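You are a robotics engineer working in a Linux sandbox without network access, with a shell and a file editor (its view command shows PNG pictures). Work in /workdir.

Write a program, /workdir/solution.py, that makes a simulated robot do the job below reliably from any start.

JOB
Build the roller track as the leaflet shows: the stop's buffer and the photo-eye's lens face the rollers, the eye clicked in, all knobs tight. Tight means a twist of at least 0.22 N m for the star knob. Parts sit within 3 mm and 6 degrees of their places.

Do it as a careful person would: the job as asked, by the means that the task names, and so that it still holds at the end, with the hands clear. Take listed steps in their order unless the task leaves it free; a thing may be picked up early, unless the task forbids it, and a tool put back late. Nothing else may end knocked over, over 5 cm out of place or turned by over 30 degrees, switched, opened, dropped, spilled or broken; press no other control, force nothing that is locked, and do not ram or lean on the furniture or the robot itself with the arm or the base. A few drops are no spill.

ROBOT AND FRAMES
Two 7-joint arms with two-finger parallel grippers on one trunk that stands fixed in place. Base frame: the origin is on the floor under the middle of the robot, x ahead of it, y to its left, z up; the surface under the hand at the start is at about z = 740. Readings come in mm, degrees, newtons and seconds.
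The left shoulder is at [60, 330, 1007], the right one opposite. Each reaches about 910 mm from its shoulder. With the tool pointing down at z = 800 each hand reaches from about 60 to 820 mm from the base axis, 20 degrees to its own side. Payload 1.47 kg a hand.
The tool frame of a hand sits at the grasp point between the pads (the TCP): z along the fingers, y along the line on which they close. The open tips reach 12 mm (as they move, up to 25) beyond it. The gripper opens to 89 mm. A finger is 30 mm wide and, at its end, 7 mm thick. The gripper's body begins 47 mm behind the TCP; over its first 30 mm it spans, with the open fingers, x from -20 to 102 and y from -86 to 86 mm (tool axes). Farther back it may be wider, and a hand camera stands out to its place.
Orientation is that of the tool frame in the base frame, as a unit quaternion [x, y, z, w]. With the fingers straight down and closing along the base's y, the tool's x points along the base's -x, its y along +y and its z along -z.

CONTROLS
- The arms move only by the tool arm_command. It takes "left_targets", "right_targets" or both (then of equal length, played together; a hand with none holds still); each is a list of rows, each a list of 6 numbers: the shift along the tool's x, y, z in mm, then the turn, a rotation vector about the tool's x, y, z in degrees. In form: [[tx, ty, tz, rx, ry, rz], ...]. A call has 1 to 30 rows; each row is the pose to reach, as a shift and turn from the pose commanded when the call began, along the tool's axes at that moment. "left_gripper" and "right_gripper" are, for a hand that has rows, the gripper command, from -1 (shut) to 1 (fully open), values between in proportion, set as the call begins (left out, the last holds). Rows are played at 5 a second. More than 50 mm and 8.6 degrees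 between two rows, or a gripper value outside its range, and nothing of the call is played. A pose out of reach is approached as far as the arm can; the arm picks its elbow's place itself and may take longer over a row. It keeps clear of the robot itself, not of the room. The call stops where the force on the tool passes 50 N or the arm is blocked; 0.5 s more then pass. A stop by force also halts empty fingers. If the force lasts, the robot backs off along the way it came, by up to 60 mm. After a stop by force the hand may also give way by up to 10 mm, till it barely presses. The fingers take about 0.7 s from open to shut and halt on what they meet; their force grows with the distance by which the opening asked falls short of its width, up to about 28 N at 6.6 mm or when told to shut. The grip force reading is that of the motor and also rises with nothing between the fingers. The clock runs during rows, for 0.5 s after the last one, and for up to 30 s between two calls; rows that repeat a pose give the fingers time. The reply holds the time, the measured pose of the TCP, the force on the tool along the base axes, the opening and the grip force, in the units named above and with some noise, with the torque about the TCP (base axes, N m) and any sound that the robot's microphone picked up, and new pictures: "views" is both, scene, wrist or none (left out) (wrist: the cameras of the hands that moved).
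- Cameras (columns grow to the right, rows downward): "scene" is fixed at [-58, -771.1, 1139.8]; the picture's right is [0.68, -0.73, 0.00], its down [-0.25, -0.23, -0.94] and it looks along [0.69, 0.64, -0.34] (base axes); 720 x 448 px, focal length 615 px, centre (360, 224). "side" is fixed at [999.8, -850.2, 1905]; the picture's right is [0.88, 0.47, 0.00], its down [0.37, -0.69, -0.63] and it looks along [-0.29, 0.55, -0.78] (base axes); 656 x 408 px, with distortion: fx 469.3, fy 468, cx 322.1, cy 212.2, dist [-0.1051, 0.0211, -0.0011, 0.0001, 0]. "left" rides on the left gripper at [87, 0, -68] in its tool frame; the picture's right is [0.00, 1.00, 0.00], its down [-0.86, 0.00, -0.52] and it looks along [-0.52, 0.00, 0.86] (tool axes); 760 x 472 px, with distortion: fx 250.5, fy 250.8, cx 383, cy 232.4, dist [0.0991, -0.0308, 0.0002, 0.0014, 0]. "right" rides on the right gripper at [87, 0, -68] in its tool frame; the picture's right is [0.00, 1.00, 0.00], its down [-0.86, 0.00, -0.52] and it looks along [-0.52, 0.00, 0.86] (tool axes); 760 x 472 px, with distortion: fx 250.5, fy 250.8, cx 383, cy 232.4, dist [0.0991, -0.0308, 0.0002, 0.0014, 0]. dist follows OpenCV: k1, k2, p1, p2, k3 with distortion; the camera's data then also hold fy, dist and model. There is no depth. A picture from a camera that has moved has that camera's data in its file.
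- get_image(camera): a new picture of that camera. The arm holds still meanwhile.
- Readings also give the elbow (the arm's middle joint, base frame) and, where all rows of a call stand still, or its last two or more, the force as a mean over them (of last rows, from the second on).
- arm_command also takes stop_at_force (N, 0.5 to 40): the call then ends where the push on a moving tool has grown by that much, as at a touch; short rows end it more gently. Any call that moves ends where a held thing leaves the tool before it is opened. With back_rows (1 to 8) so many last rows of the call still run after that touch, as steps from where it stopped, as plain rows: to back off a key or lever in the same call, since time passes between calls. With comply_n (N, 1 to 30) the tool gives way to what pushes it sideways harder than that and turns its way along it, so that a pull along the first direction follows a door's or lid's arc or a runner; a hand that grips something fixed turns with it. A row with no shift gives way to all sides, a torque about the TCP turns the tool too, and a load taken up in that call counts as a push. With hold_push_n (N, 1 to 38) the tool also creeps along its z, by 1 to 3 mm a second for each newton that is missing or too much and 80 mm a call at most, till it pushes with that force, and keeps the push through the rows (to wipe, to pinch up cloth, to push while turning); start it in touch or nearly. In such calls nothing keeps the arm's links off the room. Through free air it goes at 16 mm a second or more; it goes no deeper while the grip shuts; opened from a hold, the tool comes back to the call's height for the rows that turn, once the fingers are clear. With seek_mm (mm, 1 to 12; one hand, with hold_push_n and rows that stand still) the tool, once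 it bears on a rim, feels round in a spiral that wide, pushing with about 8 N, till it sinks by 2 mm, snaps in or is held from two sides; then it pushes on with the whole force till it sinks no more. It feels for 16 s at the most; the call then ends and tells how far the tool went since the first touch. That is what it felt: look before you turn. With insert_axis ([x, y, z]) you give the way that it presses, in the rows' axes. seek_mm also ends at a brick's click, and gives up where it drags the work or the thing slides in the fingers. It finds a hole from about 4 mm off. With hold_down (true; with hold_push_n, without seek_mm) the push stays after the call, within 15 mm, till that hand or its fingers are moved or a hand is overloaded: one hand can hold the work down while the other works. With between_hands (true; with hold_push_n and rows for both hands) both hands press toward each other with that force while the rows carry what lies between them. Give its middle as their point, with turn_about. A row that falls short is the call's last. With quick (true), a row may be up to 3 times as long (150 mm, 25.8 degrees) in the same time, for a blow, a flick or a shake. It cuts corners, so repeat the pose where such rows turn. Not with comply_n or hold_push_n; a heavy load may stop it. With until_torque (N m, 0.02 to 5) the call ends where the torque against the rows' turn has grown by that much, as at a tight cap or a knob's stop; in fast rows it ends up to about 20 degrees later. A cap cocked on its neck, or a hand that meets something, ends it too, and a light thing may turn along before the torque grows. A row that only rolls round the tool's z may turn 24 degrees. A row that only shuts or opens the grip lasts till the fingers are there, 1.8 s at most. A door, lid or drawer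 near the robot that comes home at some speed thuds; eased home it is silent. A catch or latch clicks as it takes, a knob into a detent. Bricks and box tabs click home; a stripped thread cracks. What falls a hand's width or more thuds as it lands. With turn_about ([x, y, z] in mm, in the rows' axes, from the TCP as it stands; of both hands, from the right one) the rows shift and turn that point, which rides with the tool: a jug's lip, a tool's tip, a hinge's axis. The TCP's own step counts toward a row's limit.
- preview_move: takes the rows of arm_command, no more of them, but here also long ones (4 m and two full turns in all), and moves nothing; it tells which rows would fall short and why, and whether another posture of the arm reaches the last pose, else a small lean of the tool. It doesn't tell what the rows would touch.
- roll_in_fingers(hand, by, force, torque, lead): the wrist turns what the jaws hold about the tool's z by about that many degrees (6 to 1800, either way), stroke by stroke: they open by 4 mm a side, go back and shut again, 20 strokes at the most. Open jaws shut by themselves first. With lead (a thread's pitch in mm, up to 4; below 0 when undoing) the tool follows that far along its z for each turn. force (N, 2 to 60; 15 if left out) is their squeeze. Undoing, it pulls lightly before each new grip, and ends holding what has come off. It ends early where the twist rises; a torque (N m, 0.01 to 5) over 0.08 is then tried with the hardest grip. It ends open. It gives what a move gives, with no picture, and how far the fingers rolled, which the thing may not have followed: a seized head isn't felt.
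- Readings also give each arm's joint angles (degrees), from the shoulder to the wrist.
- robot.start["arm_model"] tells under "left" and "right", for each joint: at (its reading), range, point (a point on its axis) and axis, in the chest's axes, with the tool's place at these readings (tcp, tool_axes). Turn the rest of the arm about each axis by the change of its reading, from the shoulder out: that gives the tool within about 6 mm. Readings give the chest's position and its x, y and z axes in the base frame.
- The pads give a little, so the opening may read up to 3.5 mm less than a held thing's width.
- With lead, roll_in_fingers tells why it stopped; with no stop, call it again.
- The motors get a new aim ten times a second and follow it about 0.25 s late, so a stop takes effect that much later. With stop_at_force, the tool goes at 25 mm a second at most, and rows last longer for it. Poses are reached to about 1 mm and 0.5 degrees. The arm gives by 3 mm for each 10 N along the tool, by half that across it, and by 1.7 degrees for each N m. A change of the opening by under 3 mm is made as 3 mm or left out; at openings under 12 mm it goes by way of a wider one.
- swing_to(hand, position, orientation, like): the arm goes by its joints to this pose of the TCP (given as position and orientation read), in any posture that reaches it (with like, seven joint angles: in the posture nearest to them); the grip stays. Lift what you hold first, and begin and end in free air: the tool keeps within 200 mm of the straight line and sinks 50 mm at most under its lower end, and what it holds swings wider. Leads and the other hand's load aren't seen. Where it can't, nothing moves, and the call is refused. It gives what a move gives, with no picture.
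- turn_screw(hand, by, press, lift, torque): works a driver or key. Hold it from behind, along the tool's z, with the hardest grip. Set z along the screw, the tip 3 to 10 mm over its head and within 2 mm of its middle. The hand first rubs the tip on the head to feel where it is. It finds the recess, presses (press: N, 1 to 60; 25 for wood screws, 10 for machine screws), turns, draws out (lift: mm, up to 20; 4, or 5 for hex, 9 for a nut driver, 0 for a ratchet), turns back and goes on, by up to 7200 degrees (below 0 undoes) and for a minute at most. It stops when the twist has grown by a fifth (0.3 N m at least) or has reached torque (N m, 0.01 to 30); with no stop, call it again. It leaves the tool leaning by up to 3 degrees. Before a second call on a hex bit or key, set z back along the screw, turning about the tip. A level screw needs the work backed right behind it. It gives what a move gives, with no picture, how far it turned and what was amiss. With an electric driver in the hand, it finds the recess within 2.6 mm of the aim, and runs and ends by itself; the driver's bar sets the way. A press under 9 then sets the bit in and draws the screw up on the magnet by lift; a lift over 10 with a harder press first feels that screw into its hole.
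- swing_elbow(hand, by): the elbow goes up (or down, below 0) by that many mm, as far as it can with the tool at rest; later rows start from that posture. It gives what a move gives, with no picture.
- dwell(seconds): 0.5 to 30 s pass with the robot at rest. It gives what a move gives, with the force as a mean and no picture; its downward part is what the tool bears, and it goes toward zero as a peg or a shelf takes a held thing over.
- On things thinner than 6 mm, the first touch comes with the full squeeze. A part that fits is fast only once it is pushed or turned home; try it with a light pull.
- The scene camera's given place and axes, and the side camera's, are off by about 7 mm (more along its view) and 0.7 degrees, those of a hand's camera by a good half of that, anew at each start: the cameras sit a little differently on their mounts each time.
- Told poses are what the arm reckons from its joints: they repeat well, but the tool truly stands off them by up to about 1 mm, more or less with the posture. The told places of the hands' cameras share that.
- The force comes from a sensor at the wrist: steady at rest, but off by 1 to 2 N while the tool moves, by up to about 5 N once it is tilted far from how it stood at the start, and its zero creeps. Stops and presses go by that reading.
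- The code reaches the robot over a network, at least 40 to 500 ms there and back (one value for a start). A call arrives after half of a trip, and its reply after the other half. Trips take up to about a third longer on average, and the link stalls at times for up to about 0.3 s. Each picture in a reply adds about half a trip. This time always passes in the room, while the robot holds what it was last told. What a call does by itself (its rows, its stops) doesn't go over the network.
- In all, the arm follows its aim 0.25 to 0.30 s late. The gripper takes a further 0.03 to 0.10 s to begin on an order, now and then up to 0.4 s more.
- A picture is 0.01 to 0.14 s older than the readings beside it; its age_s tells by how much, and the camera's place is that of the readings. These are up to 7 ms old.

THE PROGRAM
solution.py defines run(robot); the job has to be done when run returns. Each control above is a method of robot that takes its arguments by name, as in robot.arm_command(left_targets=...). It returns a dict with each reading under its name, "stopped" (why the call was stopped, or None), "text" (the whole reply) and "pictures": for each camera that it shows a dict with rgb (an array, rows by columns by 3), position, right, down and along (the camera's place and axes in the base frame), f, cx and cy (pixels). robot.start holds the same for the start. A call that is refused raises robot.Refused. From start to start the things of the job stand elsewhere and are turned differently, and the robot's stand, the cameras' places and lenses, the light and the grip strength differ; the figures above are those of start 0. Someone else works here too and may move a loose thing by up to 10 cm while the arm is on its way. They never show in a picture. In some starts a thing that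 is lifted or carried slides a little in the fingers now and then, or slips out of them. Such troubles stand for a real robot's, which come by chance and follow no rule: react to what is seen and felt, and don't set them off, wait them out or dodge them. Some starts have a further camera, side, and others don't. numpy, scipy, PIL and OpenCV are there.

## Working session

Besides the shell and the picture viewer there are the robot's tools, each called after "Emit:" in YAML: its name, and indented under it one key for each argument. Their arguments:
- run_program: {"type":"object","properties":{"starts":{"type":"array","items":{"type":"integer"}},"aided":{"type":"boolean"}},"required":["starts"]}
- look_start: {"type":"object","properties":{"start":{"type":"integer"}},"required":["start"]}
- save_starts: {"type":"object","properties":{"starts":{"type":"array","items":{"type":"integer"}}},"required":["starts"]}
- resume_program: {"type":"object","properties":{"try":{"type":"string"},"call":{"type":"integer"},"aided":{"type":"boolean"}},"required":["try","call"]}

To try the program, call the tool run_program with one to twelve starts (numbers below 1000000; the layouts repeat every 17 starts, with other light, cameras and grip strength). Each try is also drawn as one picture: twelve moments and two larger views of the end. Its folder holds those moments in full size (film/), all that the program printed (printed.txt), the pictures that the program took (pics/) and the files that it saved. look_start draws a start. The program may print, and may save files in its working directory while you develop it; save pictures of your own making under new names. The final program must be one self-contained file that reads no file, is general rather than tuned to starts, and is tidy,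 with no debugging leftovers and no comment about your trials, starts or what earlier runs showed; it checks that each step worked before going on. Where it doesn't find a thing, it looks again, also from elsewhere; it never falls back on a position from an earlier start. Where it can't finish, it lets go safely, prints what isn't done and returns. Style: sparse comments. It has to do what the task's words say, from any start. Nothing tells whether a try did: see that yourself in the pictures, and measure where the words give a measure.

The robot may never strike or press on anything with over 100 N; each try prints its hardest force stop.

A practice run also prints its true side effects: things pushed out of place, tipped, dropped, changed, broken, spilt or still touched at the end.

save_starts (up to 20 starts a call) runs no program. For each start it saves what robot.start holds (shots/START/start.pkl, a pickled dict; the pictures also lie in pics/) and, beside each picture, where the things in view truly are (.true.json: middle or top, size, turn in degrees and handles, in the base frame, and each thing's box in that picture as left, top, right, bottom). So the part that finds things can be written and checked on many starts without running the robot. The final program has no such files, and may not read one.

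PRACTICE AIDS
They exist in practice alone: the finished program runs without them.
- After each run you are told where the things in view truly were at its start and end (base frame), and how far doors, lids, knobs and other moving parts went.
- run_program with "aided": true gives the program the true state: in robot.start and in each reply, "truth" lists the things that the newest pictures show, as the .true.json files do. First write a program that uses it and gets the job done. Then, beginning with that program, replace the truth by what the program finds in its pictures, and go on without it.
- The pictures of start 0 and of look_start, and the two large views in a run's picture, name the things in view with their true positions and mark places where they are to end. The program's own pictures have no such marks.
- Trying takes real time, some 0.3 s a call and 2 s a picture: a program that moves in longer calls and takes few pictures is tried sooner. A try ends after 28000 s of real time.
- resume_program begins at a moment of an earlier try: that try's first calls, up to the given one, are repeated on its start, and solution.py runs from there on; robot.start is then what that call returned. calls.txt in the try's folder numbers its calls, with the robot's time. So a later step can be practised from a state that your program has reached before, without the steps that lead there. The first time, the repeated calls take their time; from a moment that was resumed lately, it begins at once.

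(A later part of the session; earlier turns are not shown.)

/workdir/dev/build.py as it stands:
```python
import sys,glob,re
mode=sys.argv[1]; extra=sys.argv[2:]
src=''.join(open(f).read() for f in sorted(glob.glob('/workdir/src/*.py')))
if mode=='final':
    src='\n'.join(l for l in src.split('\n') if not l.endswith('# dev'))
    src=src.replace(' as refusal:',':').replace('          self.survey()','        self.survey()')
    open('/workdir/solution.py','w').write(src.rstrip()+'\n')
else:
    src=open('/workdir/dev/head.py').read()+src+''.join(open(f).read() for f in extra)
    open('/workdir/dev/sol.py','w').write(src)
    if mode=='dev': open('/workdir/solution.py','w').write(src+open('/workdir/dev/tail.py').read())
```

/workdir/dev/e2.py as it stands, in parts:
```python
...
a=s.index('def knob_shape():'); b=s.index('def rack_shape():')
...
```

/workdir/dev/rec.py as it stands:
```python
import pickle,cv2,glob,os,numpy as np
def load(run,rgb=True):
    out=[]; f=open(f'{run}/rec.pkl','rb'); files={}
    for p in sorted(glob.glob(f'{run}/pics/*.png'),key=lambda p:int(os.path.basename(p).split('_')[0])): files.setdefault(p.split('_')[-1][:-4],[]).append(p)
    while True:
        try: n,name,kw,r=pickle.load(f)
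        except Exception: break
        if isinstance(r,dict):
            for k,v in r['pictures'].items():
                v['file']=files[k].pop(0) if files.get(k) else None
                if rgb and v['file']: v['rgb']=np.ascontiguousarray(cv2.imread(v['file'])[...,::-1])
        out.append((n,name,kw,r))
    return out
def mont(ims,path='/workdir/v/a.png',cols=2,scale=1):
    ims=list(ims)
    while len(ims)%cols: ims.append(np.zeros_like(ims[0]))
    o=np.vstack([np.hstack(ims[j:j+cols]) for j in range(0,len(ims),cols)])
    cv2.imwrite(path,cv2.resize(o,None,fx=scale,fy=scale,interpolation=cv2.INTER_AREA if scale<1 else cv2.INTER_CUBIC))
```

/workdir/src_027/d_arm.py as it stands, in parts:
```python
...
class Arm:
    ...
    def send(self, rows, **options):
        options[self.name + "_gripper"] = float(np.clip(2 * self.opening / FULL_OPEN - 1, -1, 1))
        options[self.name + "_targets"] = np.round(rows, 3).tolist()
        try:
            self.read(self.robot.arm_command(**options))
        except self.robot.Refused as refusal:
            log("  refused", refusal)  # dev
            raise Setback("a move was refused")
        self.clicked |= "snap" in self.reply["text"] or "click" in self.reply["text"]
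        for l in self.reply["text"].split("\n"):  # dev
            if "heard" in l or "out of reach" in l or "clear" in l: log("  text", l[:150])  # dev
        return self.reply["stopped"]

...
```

View /workdir/runs/027_start2020/film.png

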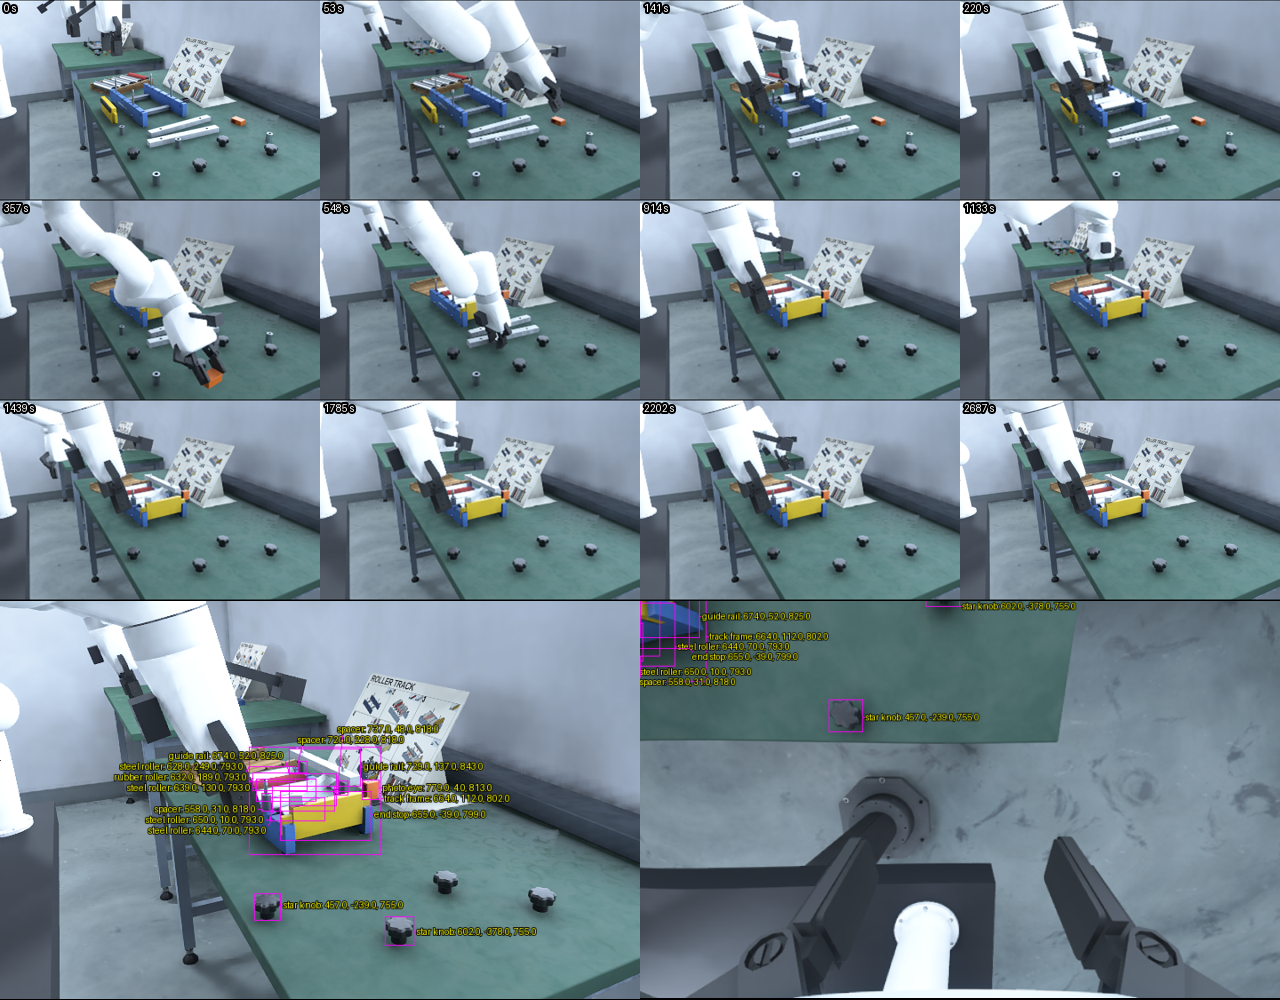

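```bash
cd /workdir; ls runs/027_start2020; ls runs/027_start2020/pics | wc -l; ls runs/027_start2020/pics | grep png | sed -n 95,150p | tr '\n' ' '; awk '$1>=300 && $1<=400' runs/027_start2020/calls.txt | tr '\n' ';' | sed 's/arm_command//g'; cat dev/off.py; ls dev
```

```text
calls.txt
film
film.png
pics
printed.txt
solution.py
596
347_left.png 349_left.png 354_right.png 356_right.png 358_right.png 360_right.png 362_right.png 364_right.png 366_right.png 369_right.png 372_right.png 374_right.png 376_right.png 378_right.png 381_right.png 383_right.png 385_right.png 388_left.png 390_left.png 392_left.png 395_left.png 397_left.png 399_left.png 401_left.png 403_left.png 405_left.png 408_left.png 410_left.png 414_left.png 416_left.png 419_left.png 422_left.png 424_left.png 426_left.png 428_left.png 431_left.png 433_left.png 435_left.png 437_left.png 440_right.png 442_right.png 444_right.png 447_right.png 450_right.png 452_right.png 454_right.png 456_right.png 458_right.png 460_right.png 462_right.png 467_right.png 469_right.png 471_right.png 473_right.png 476_right.png 478_right.png 300 736.5 s swing_elbow;301 738.5 s ;302 739.7 s ;303 742.9 s ;304 744.1 s ;305 753.2 s ;306 754.7 s swing_to;307 758.3 s ;308 759.5 s ;309 765.4 s ;310 766.6 s ;311 769.9 s ;312 771.0 s ;313 774.3 s ;314 775.5 s ;315 785.4 s ;316 786.6 s ;317 788.8 s ;318 790.0 s ;319 793.2 s ;320 794.4 s ;321 813.2 s ;322 814.3 s ;323 816.0 s swing_elbow;324 822.2 s ;325 823.4 s ;326 828.6 s ;327 829.8 s ;328 832.0 s ;329 833.1 s ;330 853.2 s ;331 854.4 s ;332 857.2 s ;333 858.4 s ;334 861.2 s ;335 862.4 s ;336 866.6 s ;337 867.8 s ;338 884.4 s ;339 886.4 s ;340 887.6 s ;341 889.8 s ;342 891.0 s ;343 894.2 s ;344 895.4 s ;345 914.0 s ;346 915.2 s ;347 921.9 s ;348 923.0 s ;349 928.2 s ;350 929.4 s ;351 931.4 s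 ;352 932.6 s ;353 954.8 s ;354 955.9 s ;355 958.8 s ;356 959.9 s ;357 962.8 s ;358 963.9 s ;359 968.2 s ;360 969.4 s ;361 1000.9 s ;362 1002.7 s ;363 1006.1 s ;364 1007.2 s ;365 1009.5 s ;366 1010.6 s ;367 1013.9 s ;368 1015.0 s ;369 1030.9 s swing_elbow;370 1034.5 s ;371 1035.7 s ;372 1042.1 s ;373 1043.3 s ;374 1048.6 s ;375 1049.8 s ;376 1051.8 s ;377 1053.0 s ;378 1074.2 s ;379 1075.4 s ;380 1078.2 s ;381 1079.4 s ;382 1082.4 s ;383 1083.6 s ;384 1087.8 s ;385 1089.0 s ;386 1102.7 s ;387 1104.7 s ;388 1105.8 s ;389 1108.1 s ;390 1109.3 s ;391 1112.5 s ;392 1113.7 s ;393 1132.8 s ;394 1133.9 s ;395 1135.6 s swing_elbow;396 1142.0 s ;397 1143.2 s ;398 1148.4 s ;399 1149.6 s ;400 1151.8 s ;from rec import *
import sol
from sol import *
cv2.setNumThreads(1)
def views_of(run,toldcam=False):
    R=load(run)
    class Rb: start=R[0][3]
    arms={n:Arm(Rb,n) for n in('left','right')}; V=[]
    for n,name,kw,r in R[1:]:
        if not isinstance(r,dict): continue
        if 'left_position' in r:
            for a in arms.values(): a.read(r)
        for cam,p in r['pictures'].items():
            if cam in arms:
                v=View(arms[cam],p); v.n=n; V.append(v)
                if toldcam: v.told[:3,3]=p['position']; v.place()
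    return arms,V,R[0][3].get('truth')
def draw(v,bodies,z=1,others=None,mask=True):
    im=cv2.resize(v.rgb[...,::-1],None,fx=z,fy=z,interpolation=cv2.INTER_CUBIC)
    if mask:
        c,_=cv2.findContours(cv2.resize(v.open,None,fx=z,fy=z,interpolation=0),cv2.RETR_LIST,cv2.CHAIN_APPROX_NONE); cv2.drawContours(im,c,-1,(0,255,255),1)
    for b in bodies:
        P=v.visible_edges(b,bodies if others is None else others)[0]
        for x,y in (v.project(P)+.5)*z-.5: im[int(round(y)):int(round(y))+1+(z>1),int(round(x)):int(round(x))+1+(z>1)]=(255,0,255) if 'rubber' in getattr(b.kind,'name','') or 'eye' in getattr(b.kind,'name','') else (0,0,255)
    return im
D1.pkl
D2.pkl
at.py
build.py
cal1.py
cal2.py
calib.py
chk.py
crop.py
det.pkl
det2.pkl
dfit.py
dims.py
e1.py
e2.py
e3.py
e4.py
e5.py
e6.py
ed.py
edge.py
geo.py
head.py
inh.py
inh2.py
kn1.py
kn2.py
lay.py
leaf.py
leaf2.py
lg
light.py
lv
margin.py
mis.py
mis2.py
mont.py
off.py
offs.py
pics.py
prep.pkl
prep.py
rec.py
resume.txt
s1.txt
s2.txt
sa.py
simplan.py
simrest.py
slips.py
sol.py
stats.py
summ.py
surv
surv.py
t.py
t1.py
t10.py
t11.py
t12.py
t13.py
t14.py
t15.py
t16.py
t17.py
t18.py
t19.py
t2.py
t20.py
t21.py
t22.py
t23.py
t24.py
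t25.py
t26.py
t27.py
t3.py
t4.py
t5.py
t6.py
t7.py
t8.py
t9.py
tail.py
v
x1.py
x2.py
x3.py
xlib.py
```

```bash
cd /workdir; ls runs/027_start2020/pics | grep png | awk -F_ '$1>=270 && $1<=325' | tr '\n' ' '; cat dev/mont.py; cat runs/027_start2020/pics/300_* 2>/dev/null | head -0; cat runs/027_start2020/pics/312_right.json
```

```text
273_right.png 279_right.png 281_right.png 284_right.png 288_right.png 290_right.png 296_right.png 301_right.png 305_left.png 309_left.png 313_left.png 315_left.png 320_left.png 325_right.png import pickle,cv2,numpy as np,sys
s=pickle.load(open(sys.argv[1],'rb'))
idx=[int(a) for a in sys.argv[2].split(',')]
ims=[]
for i in idx:
    im=np.ascontiguousarray(s[i]['rgb'][::-1,::-1,::-1]); cv2.putText(im,str(i),(5,25),0,.8,(0,0,255),2); ims.append(im)
if len(ims)==1: out=cv2.resize(ims[0],None,fx=2,fy=2,interpolation=cv2.INTER_CUBIC)
else:
    if len(ims)%2: ims.append(np.zeros_like(ims[0]))
    out=np.vstack([np.hstack(ims[j:j+2]) for j in range(0,len(ims),2)])
cv2.imwrite(sys.argv[3],out)cat: runs/027_start2020/pics/312_right.json: No such file or directory
```

```bash
cd /workdir; python3 - <<'E'
import cv2,numpy as np
fs=['288_right','290_right','296_right','301_right','305_left','309_left']
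ims=[cv2.imread(f'runs/027_start2020/pics/{f}.png') for f in fs]
for im,f in zip(ims,fs): cv2.putText(im,f,(5,25),0,.8,(0,0,255),2)
cv2.imwrite('v/a.png',np.vstack([np.hstack(ims[i:i+2]) for i in (0,2,4)]))
E
python3 dev/build.py dev; cat dev/resume.txt; cat dev/head.py dev/tail.py
```

```text
022_start184 83
import numpy as np
np.set_printoptions(precision=2, suppress=True, linewidth=220)
LOG = []
def log(*a):
    s = ' '.join(f'{x:.2f}' if isinstance(x, (float, np.floating)) else str(x) for x in a)
    for f in LOG: f(s)
JOB = []
def state_of(j):
    return dict(bodies=[(b.kind.name, b.pose, b.seat, b.oriented, b.step) for b in j.bodies], outline=j.bench, step=getattr(j, 'step', None), working=j.working and j.working.name,
                arms=[{k: (j.bodies.index(v) if k == 'load' and v in j.bodies else None if k == 'load' else v) for k, v in vars(a).items() if k not in ('robot', 'reply')} for a in j.arms])
def restore(j, st):
    KN = {k.name: k for k in (FRAME, RACK, LEAFLET) + PARTS}
    j.bodies = []
    for n, P, seat, o, *k in st['bodies']:
        b = Body(KN[n], P); b.seat, b.oriented, b.step = seat, o, (k or [None])[0]; j.bodies.append(b)
    j.step = st['step'] or 0
    j.frame = j.bodies[0] if j.bodies else None; j.bench = st["outline"] if st["outline"] is None or st["outline"].shape[1] == 3 else np.c_[st["outline"], np.full(len(st["outline"]), 740.)]
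    for a, d in zip(j.arms, st['arms']):
        vars(a).update(d); a.load = None if d['load'] is None else j.bodies[d['load']]
    j.working = {a.name: a for a in j.arms}.get(st['working'])
def snapshot(tag):
    import pickle
    if JOB and hasattr(JOB[0].arms[0].robot, 'n'):
        with open('state.pkl', 'ab') as f: pickle.dump((JOB[0].arms[0].robot.n, tag, state_of(JOB[0])), f)
def states(run):
    import pickle
    out = []
    with open(run + '/state.pkl', 'rb') as f:
        while True:
            try: out.append(pickle.load(f))
            except Exception: return out
def resume(j):
    import os
    if j.arms[0].robot.start.get('time', 0) < 1: return None
    here = np.array(j.arms[0].robot.start['left_position'] + j.arms[0].robot.start['right_position'])
    for line in open('/workdir/dev/resume.txt'):
        run, n = line.split()
        st = [s for k, t, s in states('/workdir/runs/' + run) if k == int(n) and t == 'step'][0]
        if np.abs(np.r_[st['arms'][0]['pose'][:3, 3], st['arms'][1]['pose'][:3, 3]] - here).max() < 3:
            restore(j, st); return st['step']


def mischief(job, arm): pass


import pickle as _pk, time as _tm, traceback as _tb
class _Rec:
    def __init__(s, robot):
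        s.r = robot; s.Refused = robot.Refused; s.start = dict(_pk.load(open('/workdir/shots/0/start.pkl', 'rb')), **robot.start); s.n = 0; s.t = robot.start.get('time', 0)
        s.f = open('rec.pkl', 'wb'); s.dump('start', {}, robot.start)
    def dump(s, name, kw, r):
        if isinstance(r, dict):
            r = dict(r); r['pictures'] = {k: dict(v, rgb=cv2.imencode('.png', v['rgb'])[1] if name == 'start' and 0 else None) for k, v in (r.get('pictures') or {}).items()}
        _pk.dump((s.n, name, kw, r), s.f); s.f.flush()
    def __getattr__(s, name):
        def call(**kw):
            s.n += 1
            try: r = getattr(s.r, name)(**kw)
            except s.Refused as e:
                s.dump(name, kw, str(e)); raise
            s.t = r.get('time', s.t); s.dump(name, kw, r); return r
        return call
_run = run
def run(robot):
    cv2.setNumThreads(1)
    rec = _Rec(robot); f = open('log.txt', 'w')
    LOG[:] = [lambda s: (f.write(f'[{rec.n} {rec.t:.0f}] {s}\n'), f.flush())]
    try: _run(rec)
    except Exception:
        log(_tb.format_exc()); print(_tb.format_exc()[-700:])
    log('end cpu', _tm.process_time(), 'rss', __import__('resource').getrusage(0).ru_maxrss // 1000)
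```

View /workdir/v/a.png

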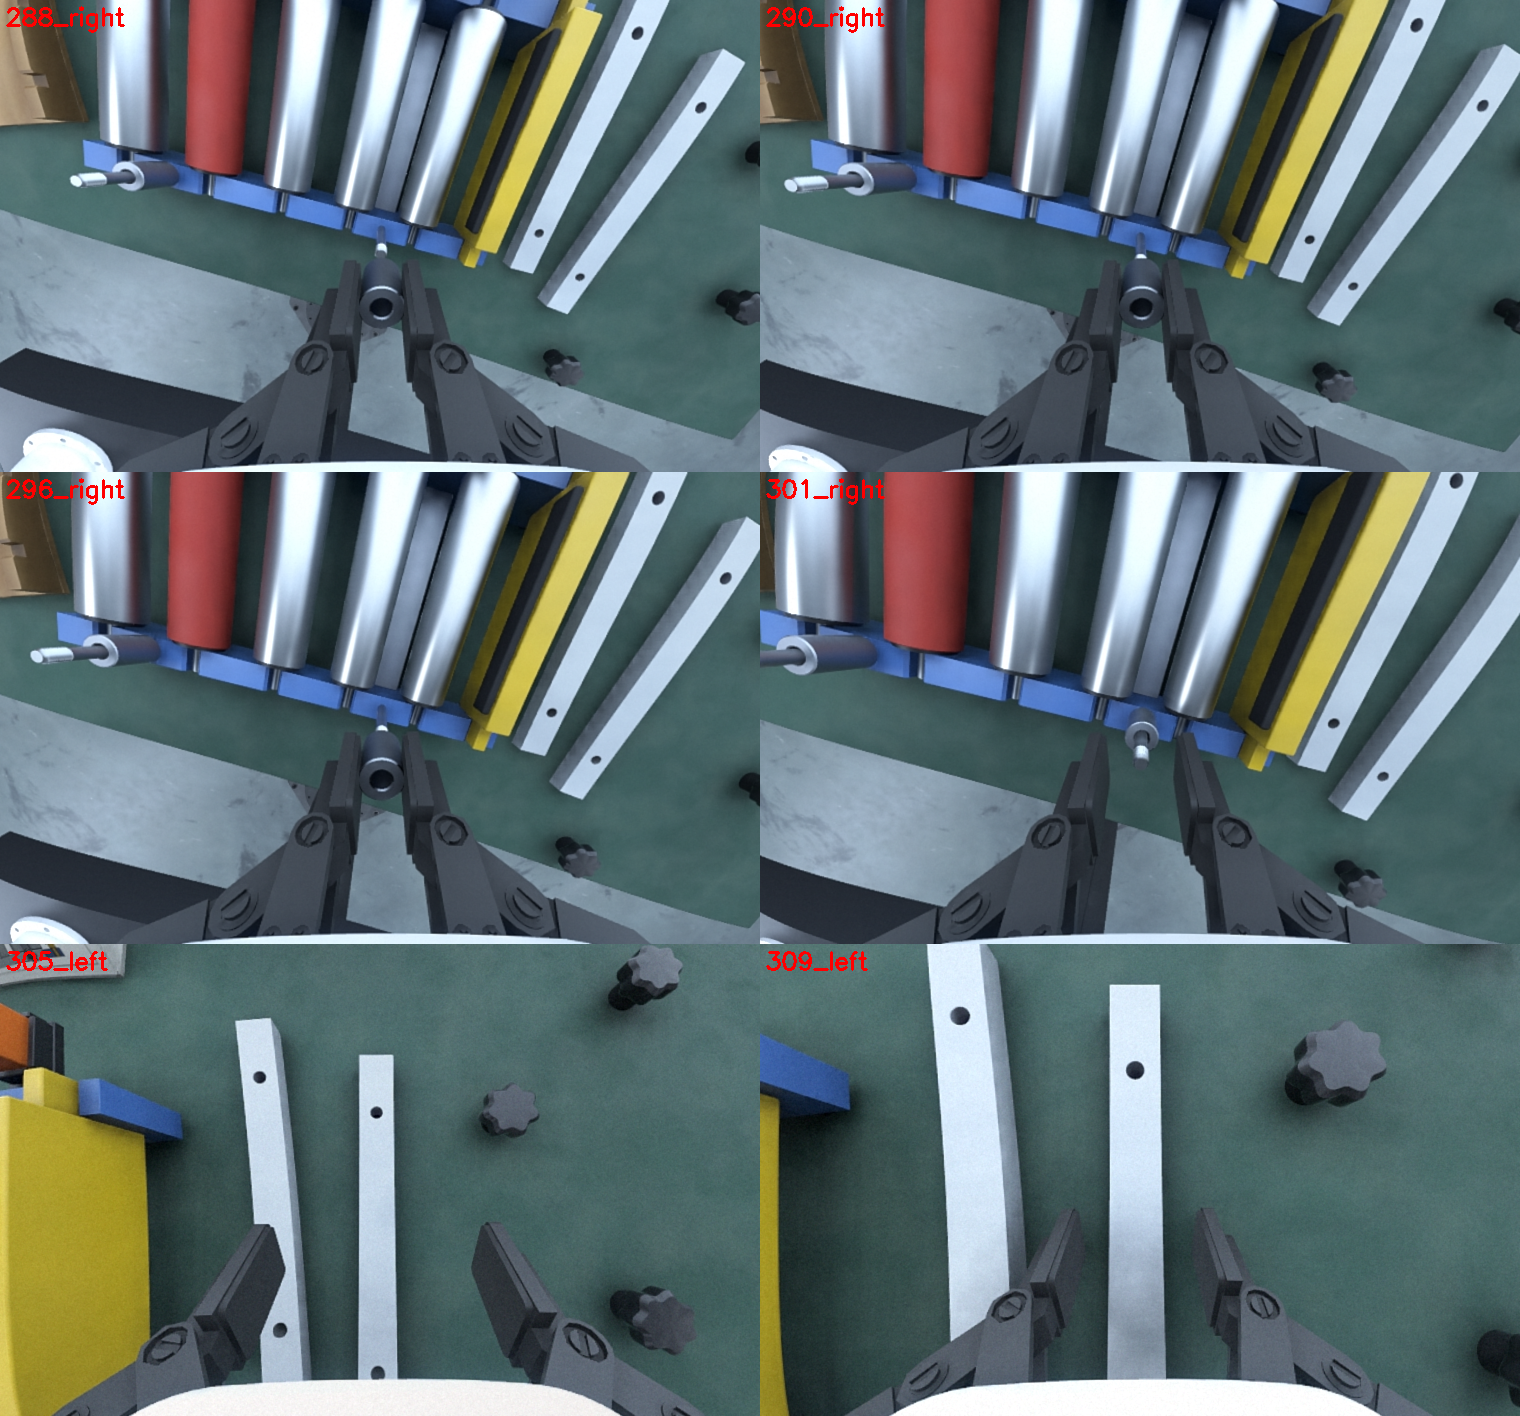

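```bash
cd /workdir; ls runs/027_start2020/pics | grep png | awk -F_ '$1>=320 && $1<=365' | tr '\n' ' '; python3 - <<'E'
import cv2,numpy as np,glob,os
fs=sorted(os.path.basename(f)[:-4] for f in glob.glob('runs/027_start2020/pics/*.png'))
fs=[f for f in fs if int(f[:3])>=325][:12]
ims=[cv2.resize(cv2.imread(f'runs/027_start2020/pics/{f}.png'),None,fx=.67,fy=.67,interpolation=cv2.INTER_AREA) for f in fs]
for im,f in zip(ims,fs): cv2.putText(im,f,(5,25),0,.8,(0,0,255),2)
cv2.imwrite('v/a.png',np.vstack([np.hstack(ims[i:i+3]) for i in (0,3,6,9)]))
E
```

```text
320_left.png 325_right.png 328_right.png 337_left.png 339_left.png 342_left.png 344_left.png 347_left.png 349_left.png 354_right.png 356_right.png 358_right.png 360_right.png 362_right.png 364_right.png 
```

View /workdir/v/a.png

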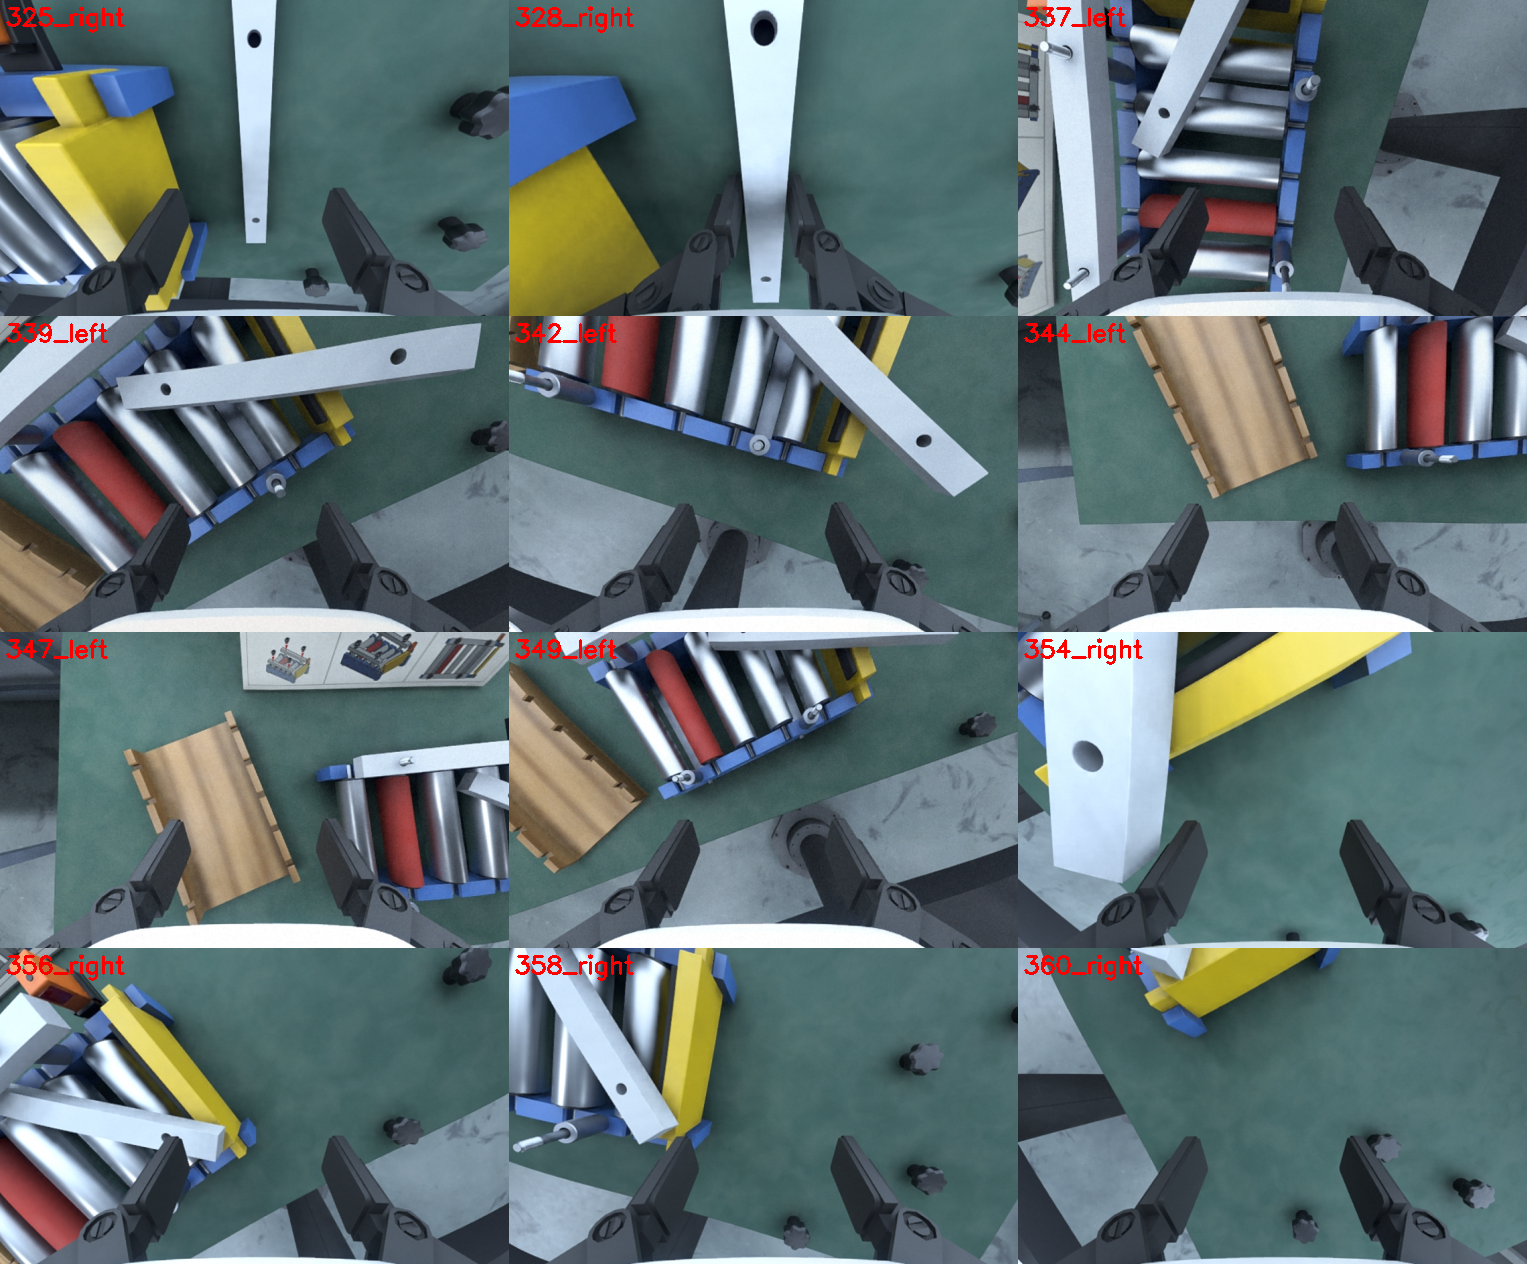

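```bash
cd /workdir; cat dev/slips.py; ls runs | sed 's/_start.*//' | sort | uniq -c | tr '\n' ' '; echo; grep -h -c "" /dev/null; for f in runs/0{1,2}*/log.txt; do grep -n -A40 'slipped out' $f | grep -E 'slipped out|search ' | sed "s#^#$(basename $(dirname $f)) #" | cut -c1-150; done | sed 's/ [0-9]*[-:]\[/ [/' | awk '/slipped/{printf "\n%s %s %s %s |", $1,$2,$6,$7; n=0} /search/{if(n++<2){$1="";$2="";$3="";$4=""; printf "%s |", $0}}' | sed 's/  */ /g' | cut -c1-190 | tail -70
```

```text
from rec import *
import sys,re
for d in sorted(glob.glob('/workdir/runs/0*_start*')):
    if not os.path.exists(d+'/rec.pkl') or not os.path.exists(d+'/log.txt'): continue
    try: R=load(d,False)
    except Exception as e: continue
    L=open(d+'/log.txt').read()
    gr=[int(m) for m in re.findall(r'\[(\d+) \d+\]   gripped',L)]
    mv=[(int(a),b) for a,b in re.findall(r'\[(\d+) \d+\] (?:move|aside|shift) (\w+.\w+)',L)]
    for n,name,kw,r in R:
        if isinstance(r,dict) and 'left the tool' in (r.get('stopped') or ''):
            h='left' if 'left_targets' in kw else 'right'
            g=max([k for k in gr if k<n],default=n-2); r0=R[g][3]
            print(d[-12:],n,'pick no',gr.index(g) if g in gr else -1,([b for a,b in mv if a<n] or ['?'])[-1],'calls after grip',n-g,'dt %.1f'%(r['time']-r0['time']),'moved',(np.array(r[h+'_position'])-r0[h+'_position']).round(),r['stopped'][:18],'thud' in r['text'])
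      1 002       1 003       1 004       6 005       8 006       1 007       2 008       1 009       3 010       1 011       8 012       8 013       8 014       8 015       4 016       4 017       8 018       8 019       8 021       8 022       1 023       5 024       9 025       4 026       9 027 
0
017_start136 [603 star knob | star knob [ 385.94 -248.76 754.82] [-180. -0. -0.] None 0.71 |
017_start136 [646 star knob | star knob [ 645.84 -231.18 758.84] [ 59. 75. -59.] None 0.67 |
017_start136 [683 star knob | star knob [ 800.33 -206.53 755.57] [ 5. 63. -4.] None 0.48 |
017_start138 [63 steel roller | steel roller [531.37 316.2 770.32] [ 0. 0. 176.] None 0.56 |
017_start138 [116 rubber roller | rubber roller [804.64 248.86 762.81] [ 1. 1. 83.] None 0.87 |
017_start138 [182 end stop | end stop [338.83 39.02 773. ] [ -0. -0. -180.] None 0.88 |
017_start138 [235 photo-eye slipped | photo-eye [ 718.04 -567.77 755. ] [89. 13. 13.] None 0.93 |
017_start138 [284 photo-eye slipped | photo-eye [425.78 168.12 750. ] [-110. 30. 110.] None 0.90 |
017_start138 [356 spacer slipped | spacer [ 664.55 -463.08 750. ] [ 30. 110. 110.] None 0.65 |
017_start138 [411 spacer slipped | spacer [ 695.59 -461.73 750. ] [ 89. -12. -12.] None 0.72 |
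017_start138 [495 guide rail | guide rail [ 503.97 -343.84 749.07] [ 0. -0. 3.] None 0.92 |
017_start138 [535 guide rail | guide rail [ 503.57 -336.96 749.05] [ -0. 0. 178.] None 0.94 |
017_start138 [598 star knob | star knob [ 365.12 -474.54 754.82] [-180. -0. -0.] None 0.75 |
017_start138 [636 star knob | star knob [ 746.81 -394.58 754.81] [-180. -0. -0.] None 0.75 |
017_start138 [674 star knob | star knob [ 501.28 -420.67 754.8 ] [-180. -0. -0.] None 0.71 |
017_start138 [761 star knob | star knob [ 581.17 -456.88 758.71] [-57. 76. 57.] None 0.63 |
017_start144 [62 steel roller | steel roller [393.53 343.01 770.46] [ 0. 0. 173.] None 0.78 |
017_start144 [117 rubber roller | rubber roller [720.63 327.36 762.25] [ 1. 1. 77.] None 0.89 |
017_start144 [185 end stop | end stop [409.76 -22.04 750.17] [115. -8. 130.] None 0.91 |
017_start144 [363 photo-eye slipped | photo-eye [ 529.12 -524.49 750. ] [ 44. 82. -44.] None 0.91 |
017_start144 [426 spacer slipped | spacer nothing | spacer nothing |
017_start144 [526 spacer slipped | spacer [ 533.92 -514.66 750. ] [ 78. -52. -52.] None 0.69 |
017_start144 [917 guide rail | guide rail [ 611.27 -366.51 749.07] [-0. -0. -1.] None 0.94 |
017_start144 [954 guide rail | guide rail [ 652.48 -235.23 749.06] [ -0. 0. 176.] None 0.94 |
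017_start144 [993 star knob | star knob [ 750.94 -654.87 755.58] [ 58. 42. -94.] None 0.64 |
017_start144 [1031 star knob | star knob [ 346.16 -295.06 754.8 ] [-180. 0. 0.] None 0.66 |
017_start144 [1070 star knob | star knob [ 673.32 -589.3 754.81] [-180. 0. 0.] None 0.76 |
017_start144 [1155 star knob | star knob [ 694.88 -685.5 755.54] [ 29. 59. -53.] None 0.72 |
017_start146 [62 steel roller | steel roller [490.96 312.8 779.91] [ -0. -0. 165.] None 0.85 |
017_start146 [117 rubber roller | rubber roller [725.78 277.9 770.58] [ 0. 0. 172.] None 0.90 |
017_start146 [188 end stop | end stop [341.1 -58.28 750.19] [ -5. -83. -5.] None 0.87 |
017_start146 [282 photo-eye slipped | photo-eye [ 487.77 -467.99 750. ] [-88. 55. 88.] None 0.91 |
017_start146 [313 photo-eye slipped | photo-eye [ 450.4 -473.33 750. ] [-21. 88. 21.] None 0.86 |
017_start146 [452 spacer slipped | spacer [ 771.77 -384.29 750. ] [90. 8. 8.] None 0.69 |
017_start146 [511 spacer slipped | spacer [ 780.13 -477.54 750. ] [90. 2. 2.] None 0.71 |
017_start146 [916 guide rail | guide rail [ 511.87 -344.74 749.08] [ -0. -0. 176.] None 0.93 |
017_start146 [955 guide rail | guide rail [351.11 208.78 753.03] [69. 69. 69.] None 0.87 |
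017_start146 [1023 star knob | star knob [ 578.9 -461.19 755.57] [ 86. 17. -141.] None 0.82 |
017_start146 [1060 star knob | star knob [ 609.73 -600.61 758.74] [ 120. 14. -120.] None 0.72 |
017_start146 [1098 star knob | star knob [ 639.9 -487.76 754.81] [180. 0. 0.] None 0.76 |
017_start146 [1140 star knob | star knob [ 571.25 -541.39 754.82] [180. -0. -0.] None 0.76 |
019_start161 [261 spacer slipped | spacer [ 485.29 -210.24 750. ] [ 65. -75. -75.] None 0.54 |
019_start161 [326 guide rail | guide rail [ 670.72 -225.37 749.06] [ -0. -0. 173.] None 0.72 |
019_start161 [359 guide rail | guide rail [ 672.4 -229.74 749.06] [ 0. -0. 176.] None 0.77 |
022_start178 [58 steel roller | steel roller [509. 329.2 774.99] [ 0. 3. 170.] None 0.72 |
022_start178 [153 guide rail | guide rail [ 563.4 -247.64 749.04] [ 0. 0. 174.] None 0.93 |
022_start179 [248 guide rail | guide rail [ 452.38 -124.91 749.05] [-0. -0. 7.] None 0.85 |
022_start181 [294 guide rail | guide rail [ 554.86 -153.72 753. ] [89. 15. 15.] None 0.76 |
022_start184 [58 steel roller | steel roller [647.27 469.49 771.37] [-1. -0. 22.] None 0.76 |
024_start176 [45 steel roller | steel roller [530.71 354.55 771.03] [ -0. -1. 166.] None 0.62 |
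024_start176 [83 steel roller | steel roller [659.92 318.92 779.37] [ -0. -0. 165.] None 0.62 |
024_start176 [121 steel roller | steel roller [473.66 370.53 771.09] [ -0. -0. 165.] None 0.69 |
024_start176 [159 rubber roller | rubber roller [705.25 308.54 770.64] [ -0. -0. 165.] None 0.85 |
024_start179 [45 steel roller | steel roller [529.98 475.07 770.86] [-0. 0. 1.] None 0.76 |
024_start179 [83 steel roller | steel roller [411.25 472.82 770.6 ] [-0. 0. 1.] None 0.75 |
024_start179 [122 steel roller | steel roller [447.72 474.14 780.39] [0. 0. 1.] None 0.81 |
024_start179 [159 rubber roller | rubber roller [731.87 496.49 759.85] [ 0. 0. 166.] None 0.89 |
024_start180 [45 steel roller | steel roller [654.52 291.05 780.38] [ 0. 0. 171.] None 0.86 |
024_start180 [81 steel roller | steel roller [567.97 303.35 780.15] [ 0. 0. 172.] None 0.82 |
024_start180 [120 steel roller | steel roller [547.39 306.07 770.78] [ -0. -0. 172.] None 0.84 |
024_start180 [158 rubber roller | rubber roller [746.37 277.39 780.63] [ -0. -0. 172.] None 0.89 |
024_start183 [45 steel roller | steel roller [420.69 464.47 779.02] [ -0. -0. 177.] None 0.75 |
024_start183 [83 steel roller | steel roller [827.67 488.58 759.44] [ -0. -0. 149.] None 0.63 |
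024_start183 [120 steel roller | steel roller [561.31 456.31 770. ] [ 0. 0. 176.] None 0.79 |
024_start183 [156 rubber roller | rubber roller [770.49 481.43 762.54] [ 1. 1. 68.] None 0.86 |
024_start184 [45 steel roller | steel roller [523.5 418.7 779.57] [-0. -0. 21.] None 0.76 |
024_start184 [82 steel roller | steel roller [604.22 452.39 779.76] [-0. -0. 23.] None 0.73 |
024_start184 [119 steel roller | steel roller [593.59 448.84 769.99] [-0. -0. 22.] None 0.77 |
024_start184 [157 rubber roller | rubber roller [777.66 521.63 780.14] [-0. -0. 22.] None 0.86 |
026_start2012 [306 guide rail | guide rail [ 563.72 -345.37 749.04] [ -0. 0. 171.] None 0.90 |
```

```bash
cd /workdir/dev; python3 slips.py 2>&1 | cut -c1-170; cat mis.py | head -60
```

```text
/012_start73 220 pick no 12 guide rail calls after grip 2 dt 3.0 moved [  1.  -1. 154.] stopped in row 5 ( False
/012_start78 67 pick no 2 steel roller calls after grip 2 dt 2.3 moved [ -0.  -0. 105.] stopped in row 4 ( False
/012_start78 166 pick no 7 end stop calls after grip 2 dt 2.3 moved [ -0.   0. 110.] stopped in row 4 ( False
/012_start78 182 pick no 8 end stop calls after grip 2 dt 2.8 moved [ -0.  -0. 140.] stopped in row 5 ( False
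/012_start78 217 pick no 9 end stop calls after grip 21 dt 34.7 moved [ 118. -190.   67.] stopped in row 5 ( False
/012_start82 476 pick no 16 star knob calls after grip 12 dt 20.6 moved [-170. -163.   31.] stopped in row 8 ( False
/012_start83 154 pick no 8 spacer calls after grip 2 dt 3.3 moved [  9.  38. 145.] stopped in row 7 ( False
/012_start83 244 pick no 14 guide rail calls after grip 2 dt 2.5 moved [ -1.  -0. 116.] stopped in row 4 ( False
013_start110 130 pick no 6 end stop calls after grip 2 dt 3.2 moved [ -0.   0. 143.] stopped in row 5 ( False
013_start113 41 pick no 0 steel roller calls after grip 2 dt 3.5 moved [  0.  -0. 143.] stopped in row 5 ( False
015_start125 59 pick no 1 steel roller calls after grip 2 dt 2.9 moved [ -1.   1. 109.] stopped in row 4 ( False
015_start131 59 pick no 1 steel roller calls after grip 2 dt 2.9 moved [ -0.   1. 116.] stopped in row 4 ( False
015_start131 305 pick no 16 star knob calls after grip 2 dt 2.7 moved [ -1.  -0. 123.] stopped in row 4 ( False
015_start135 42 pick no 0 steel roller calls after grip 2 dt 2.7 moved [ -1.  -0. 114.] stopped in row 4 ( False
015_start135 282 pick no 10 spacer calls after grip 3 dt 5.3 moved [ 89.  80. 170.] stopped in row 10  True
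016_start138 1060 pick no 24 guide rail calls after grip 2 dt 3.2 moved [ -0.   0. 112.] stopped in row 4 ( False
016_start138 1158 pick no 29 star knob calls after grip 2 dt 3.2 moved [ -5.  -0. 137.] stopped in row 4 ( False
017_start138 284 pick no 11 photo-eye calls after grip 2 dt 6.9 moved [ 0. -4. 76.] stopped in row 23  False
017_start138 491 pick no 21 guide rail calls after grip 2 dt 2.9 moved [ 0. -1. 82.] stopped in row 3 ( False
017_start146 313 pick no 13 photo-eye calls after grip 3 dt 5.3 moved [-29.  89. 126.] stopped in row 10  True
019_start161 261 pick no 12 spacer calls after grip 2 dt 4.5 moved [ 22. 321. 139.] stopped in row 12  True
019_start161 326 pick no 15 guide rail calls after grip 2 dt 3.2 moved [ -1.   0. 140.] stopped in row 4 ( False
019_start161 359 pick no 17 guide rail calls after grip 2 dt 3.2 moved [  0.  -0. 115.] stopped in row 4 ( False
022_start178 58 pick no 1 steel roller calls after grip 2 dt 3.7 moved [  0.  -2. 159.] stopped in row 7 ( True
022_start178 153 pick no 6 guide rail calls after grip 2 dt 3.5 moved [ 29. -10.  58.] stopped in row 4 ( False
022_start179 248 pick no 12 guide rail calls after grip 2 dt 3.6 moved [ -6.  31. 158.] stopped in row 8 ( True
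022_start181 294 pick no 14 guide rail calls after grip 2 dt 5.0 moved [-35. 155. 143.] stopped in row 11  False
022_start184 58 pick no 1 steel roller calls after grip 2 dt 3.5 moved [ -0.   0. 159.] stopped in row 6 ( False
024_start184 207 pick no 9 steel roller calls after grip 2 dt 3.5 moved [21. 17. 57.] stopped in row 5 ( False
26_start2012 306 pick no 14 guide rail calls after grip 3 dt 4.9 moved [ -2.  15. 133.] stopped in row 6 ( False


DROPPED = set()
def mischief(job, arm):
    kind = arm.load.kind
    seed = int(abs(job.frame.pose[0, 3] * 100 + job.frame.pose[1, 3] * 10)) + job.step
    rng = np.random.default_rng(seed)
    if job.step in DROPPED or job.step not in (1, 3, 5, 6, 7, 9, 11, 12, 13, 14, 15, 16) or STEPS[job.step][0] is not kind:
        return
    DROPPED.add(job.step)
    h = rng.uniform(50, 100)
    goal = arm.in_reach(raised(arm.aim, h))
    arm.move(goal)
    if kind in (STEEL, RUBBER):
        tilt = turn(Z * rng.uniform(-8, 8)) 
    elif kind.length.any():
        tilt = turn(arm.load.pose[:3, :3] @ kind.length * rng.uniform(-35, 35))
    else:
        a = rng.uniform(0, 6.28); tilt = turn(np.array([np.cos(a), np.sin(a), 0]) * rng.uniform(15, 35))
    there = about(goal[:3, 3], tilt) @ goal
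    if np.isfinite(arm.strain(there)) and job.relief(arm.load).gaps(there[None], arm.hull())[0, 2] > 4:
        arm.move(there)
    log("MISCHIEF", kind.name, h, rotvec_of(arm.pose @ inv(goal)))
    arm.grip(min(arm.load_width + 24, FULL_OPEN), 4)
    arm.move(goal)
    arm.grip(0, 3)


def _no_tighten(self, knob):
    pass
Job.tighten = _no_tighten


def _build(self):
    self.survey()
    while self.step < len(STEPS):
        snapshot("step")
        for attempt in range(7):
            try:
                if attempt:
                    self.recover()
                self.do_step()
                break
            except Setback as setback:
                log("SETBACK", setback); print(self.step, setback)
        else:
            print("GAVE UP", self.step); log("GAVE UP", self.step)
            with suppress(Setback):
                self.recover()
        self.step += 1
Job.build = _build
```

```bash
cd /workdir; cat runs/027_start2020/pics/339_left.json; echo; cat src/a_geometry.py | sed -n 20,101p; cat dev/build.py dev/rec.py
```

```text
{"position": [602.5, 30.6, 990.3], "right": [-0.482, -0.8761, -0.0038], "down": [-0.865, 0.4751, 0.1616], "along": [-0.1398, 0.0812, -0.9868], "f": 250.5, "cx": 383.0, "cy": 232.4, "fy": 250.8, "dist": [0.0991, -0.0308, 0.0002, 0.0014, 0], "model": "radial", "age_s": 0.025}
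class Setback(Exception):
    """A step did not work and may be tried again."""


# ---------------------------------------------------------------- poses

def shift(*offset):
    pose = np.eye(4)
    pose[:3, 3] = np.hstack(offset)
    return pose


def turn(rotvec):
    pose = np.eye(4)
    pose[:3, :3] = Rotation.from_rotvec(rotvec, degrees=True).as_matrix()
    return pose


def rotvec_of(pose):
    return Rotation.from_matrix(pose[:3, :3]).as_rotvec(degrees=True)


def about(point, motion):
    return shift(point) @ motion @ shift(-np.asarray(point))


def inv(pose):
    return np.linalg.inv(pose)


def apply(pose, points):
    return points @ pose[:3, :3].T + pose[:3, 3]


def norm(v):
    return np.linalg.norm(v, axis=-1)


def unit(v):
    return v / np.maximum(norm(v), 1e-9)[..., None]


def dot(a, b):
    return np.sum(a * b, axis=-1)


def wrap(angle):
    return (angle + 180) % 360 - 180


def bearing(v):
    return np.degrees(np.arctan2(v[..., 1], v[..., 0]))


def angle_about(axis, a, b):
    return np.degrees(np.arctan2(dot(np.cross(a, b), axis), dot(a, b)))


def tilt_between(a, b):
    """The smallest rotation vector that takes direction a to direction b."""
    axis = unit(np.cross(a, b))
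    return axis * angle_about(axis, a, b)


def lean_and_yaw(tool):
    lean = tilt_between(-Z, tool[:3, 2])
    return lean, bearing((turn(-lean) @ tool @ DOWN)[:3, 0])


def tool_pose(position, yaw, lean=0.0):
    """The camera looks along yaw and rises as the tool leans."""
    return shift(position) @ turn(Z * yaw) @ turn(Y * lean) @ DOWN


def raised(pose, height):
    return shift(0, 0, height) @ pose


def blend(a, b, share):
    return shift((b - a)[:3, 3] * share) @ a @ turn(rotvec_of(inv(a) @ b) * share)


import sys,glob,re
mode=sys.argv[1]; extra=sys.argv[2:]
src=''.join(open(f).read() for f in sorted(glob.glob('/workdir/src/*.py')))
if mode=='final':
    src='\n'.join(l for l in src.split('\n') if not l.endswith('# dev'))
    src=src.replace(' as refusal:',':').replace('          self.survey()','        self.survey()')
    open('/workdir/solution.py','w').write(src.rstrip()+'\n')
else:
    src=open('/workdir/dev/head.py').read()+src+''.join(open(f).read() for f in extra)
    open('/workdir/dev/sol.py','w').write(src)
    if mode=='dev': open('/workdir/solution.py','w').write(src+open('/workdir/dev/tail.py').read())
import pickle,cv2,glob,os,numpy as np
def load(run,rgb=True):
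    out=[]; f=open(f'{run}/rec.pkl','rb'); files={}
    for p in sorted(glob.glob(f'{run}/pics/*.png'),key=lambda p:int(os.path.basename(p).split('_')[0])): files.setdefault(p.split('_')[-1][:-4],[]).append(p)
    while True:
        try: n,name,kw,r=pickle.load(f)
        except Exception: break
        if isinstance(r,dict):
            for k,v in r['pictures'].items():
                v['file']=files[k].pop(0) if files.get(k) else None
                if rgb and v['file']: v['rgb']=np.ascontiguousarray(cv2.imread(v['file'])[...,::-1])
        out.append((n,name,kw,r))
    return out
def mont(ims,path='/workdir/v/a.png',cols=2,scale=1):
    ims=list(ims)
    while len(ims)%cols: ims.append(np.zeros_like(ims[0]))
    o=np.vstack([np.hstack(ims[j:j+cols]) for j in range(0,len(ims),cols)])
    cv2.imwrite(path,cv2.resize(o,None,fx=scale,fy=scale,interpolation=cv2.INTER_AREA if scale<1 else cv2.INTER_CUBIC))
```

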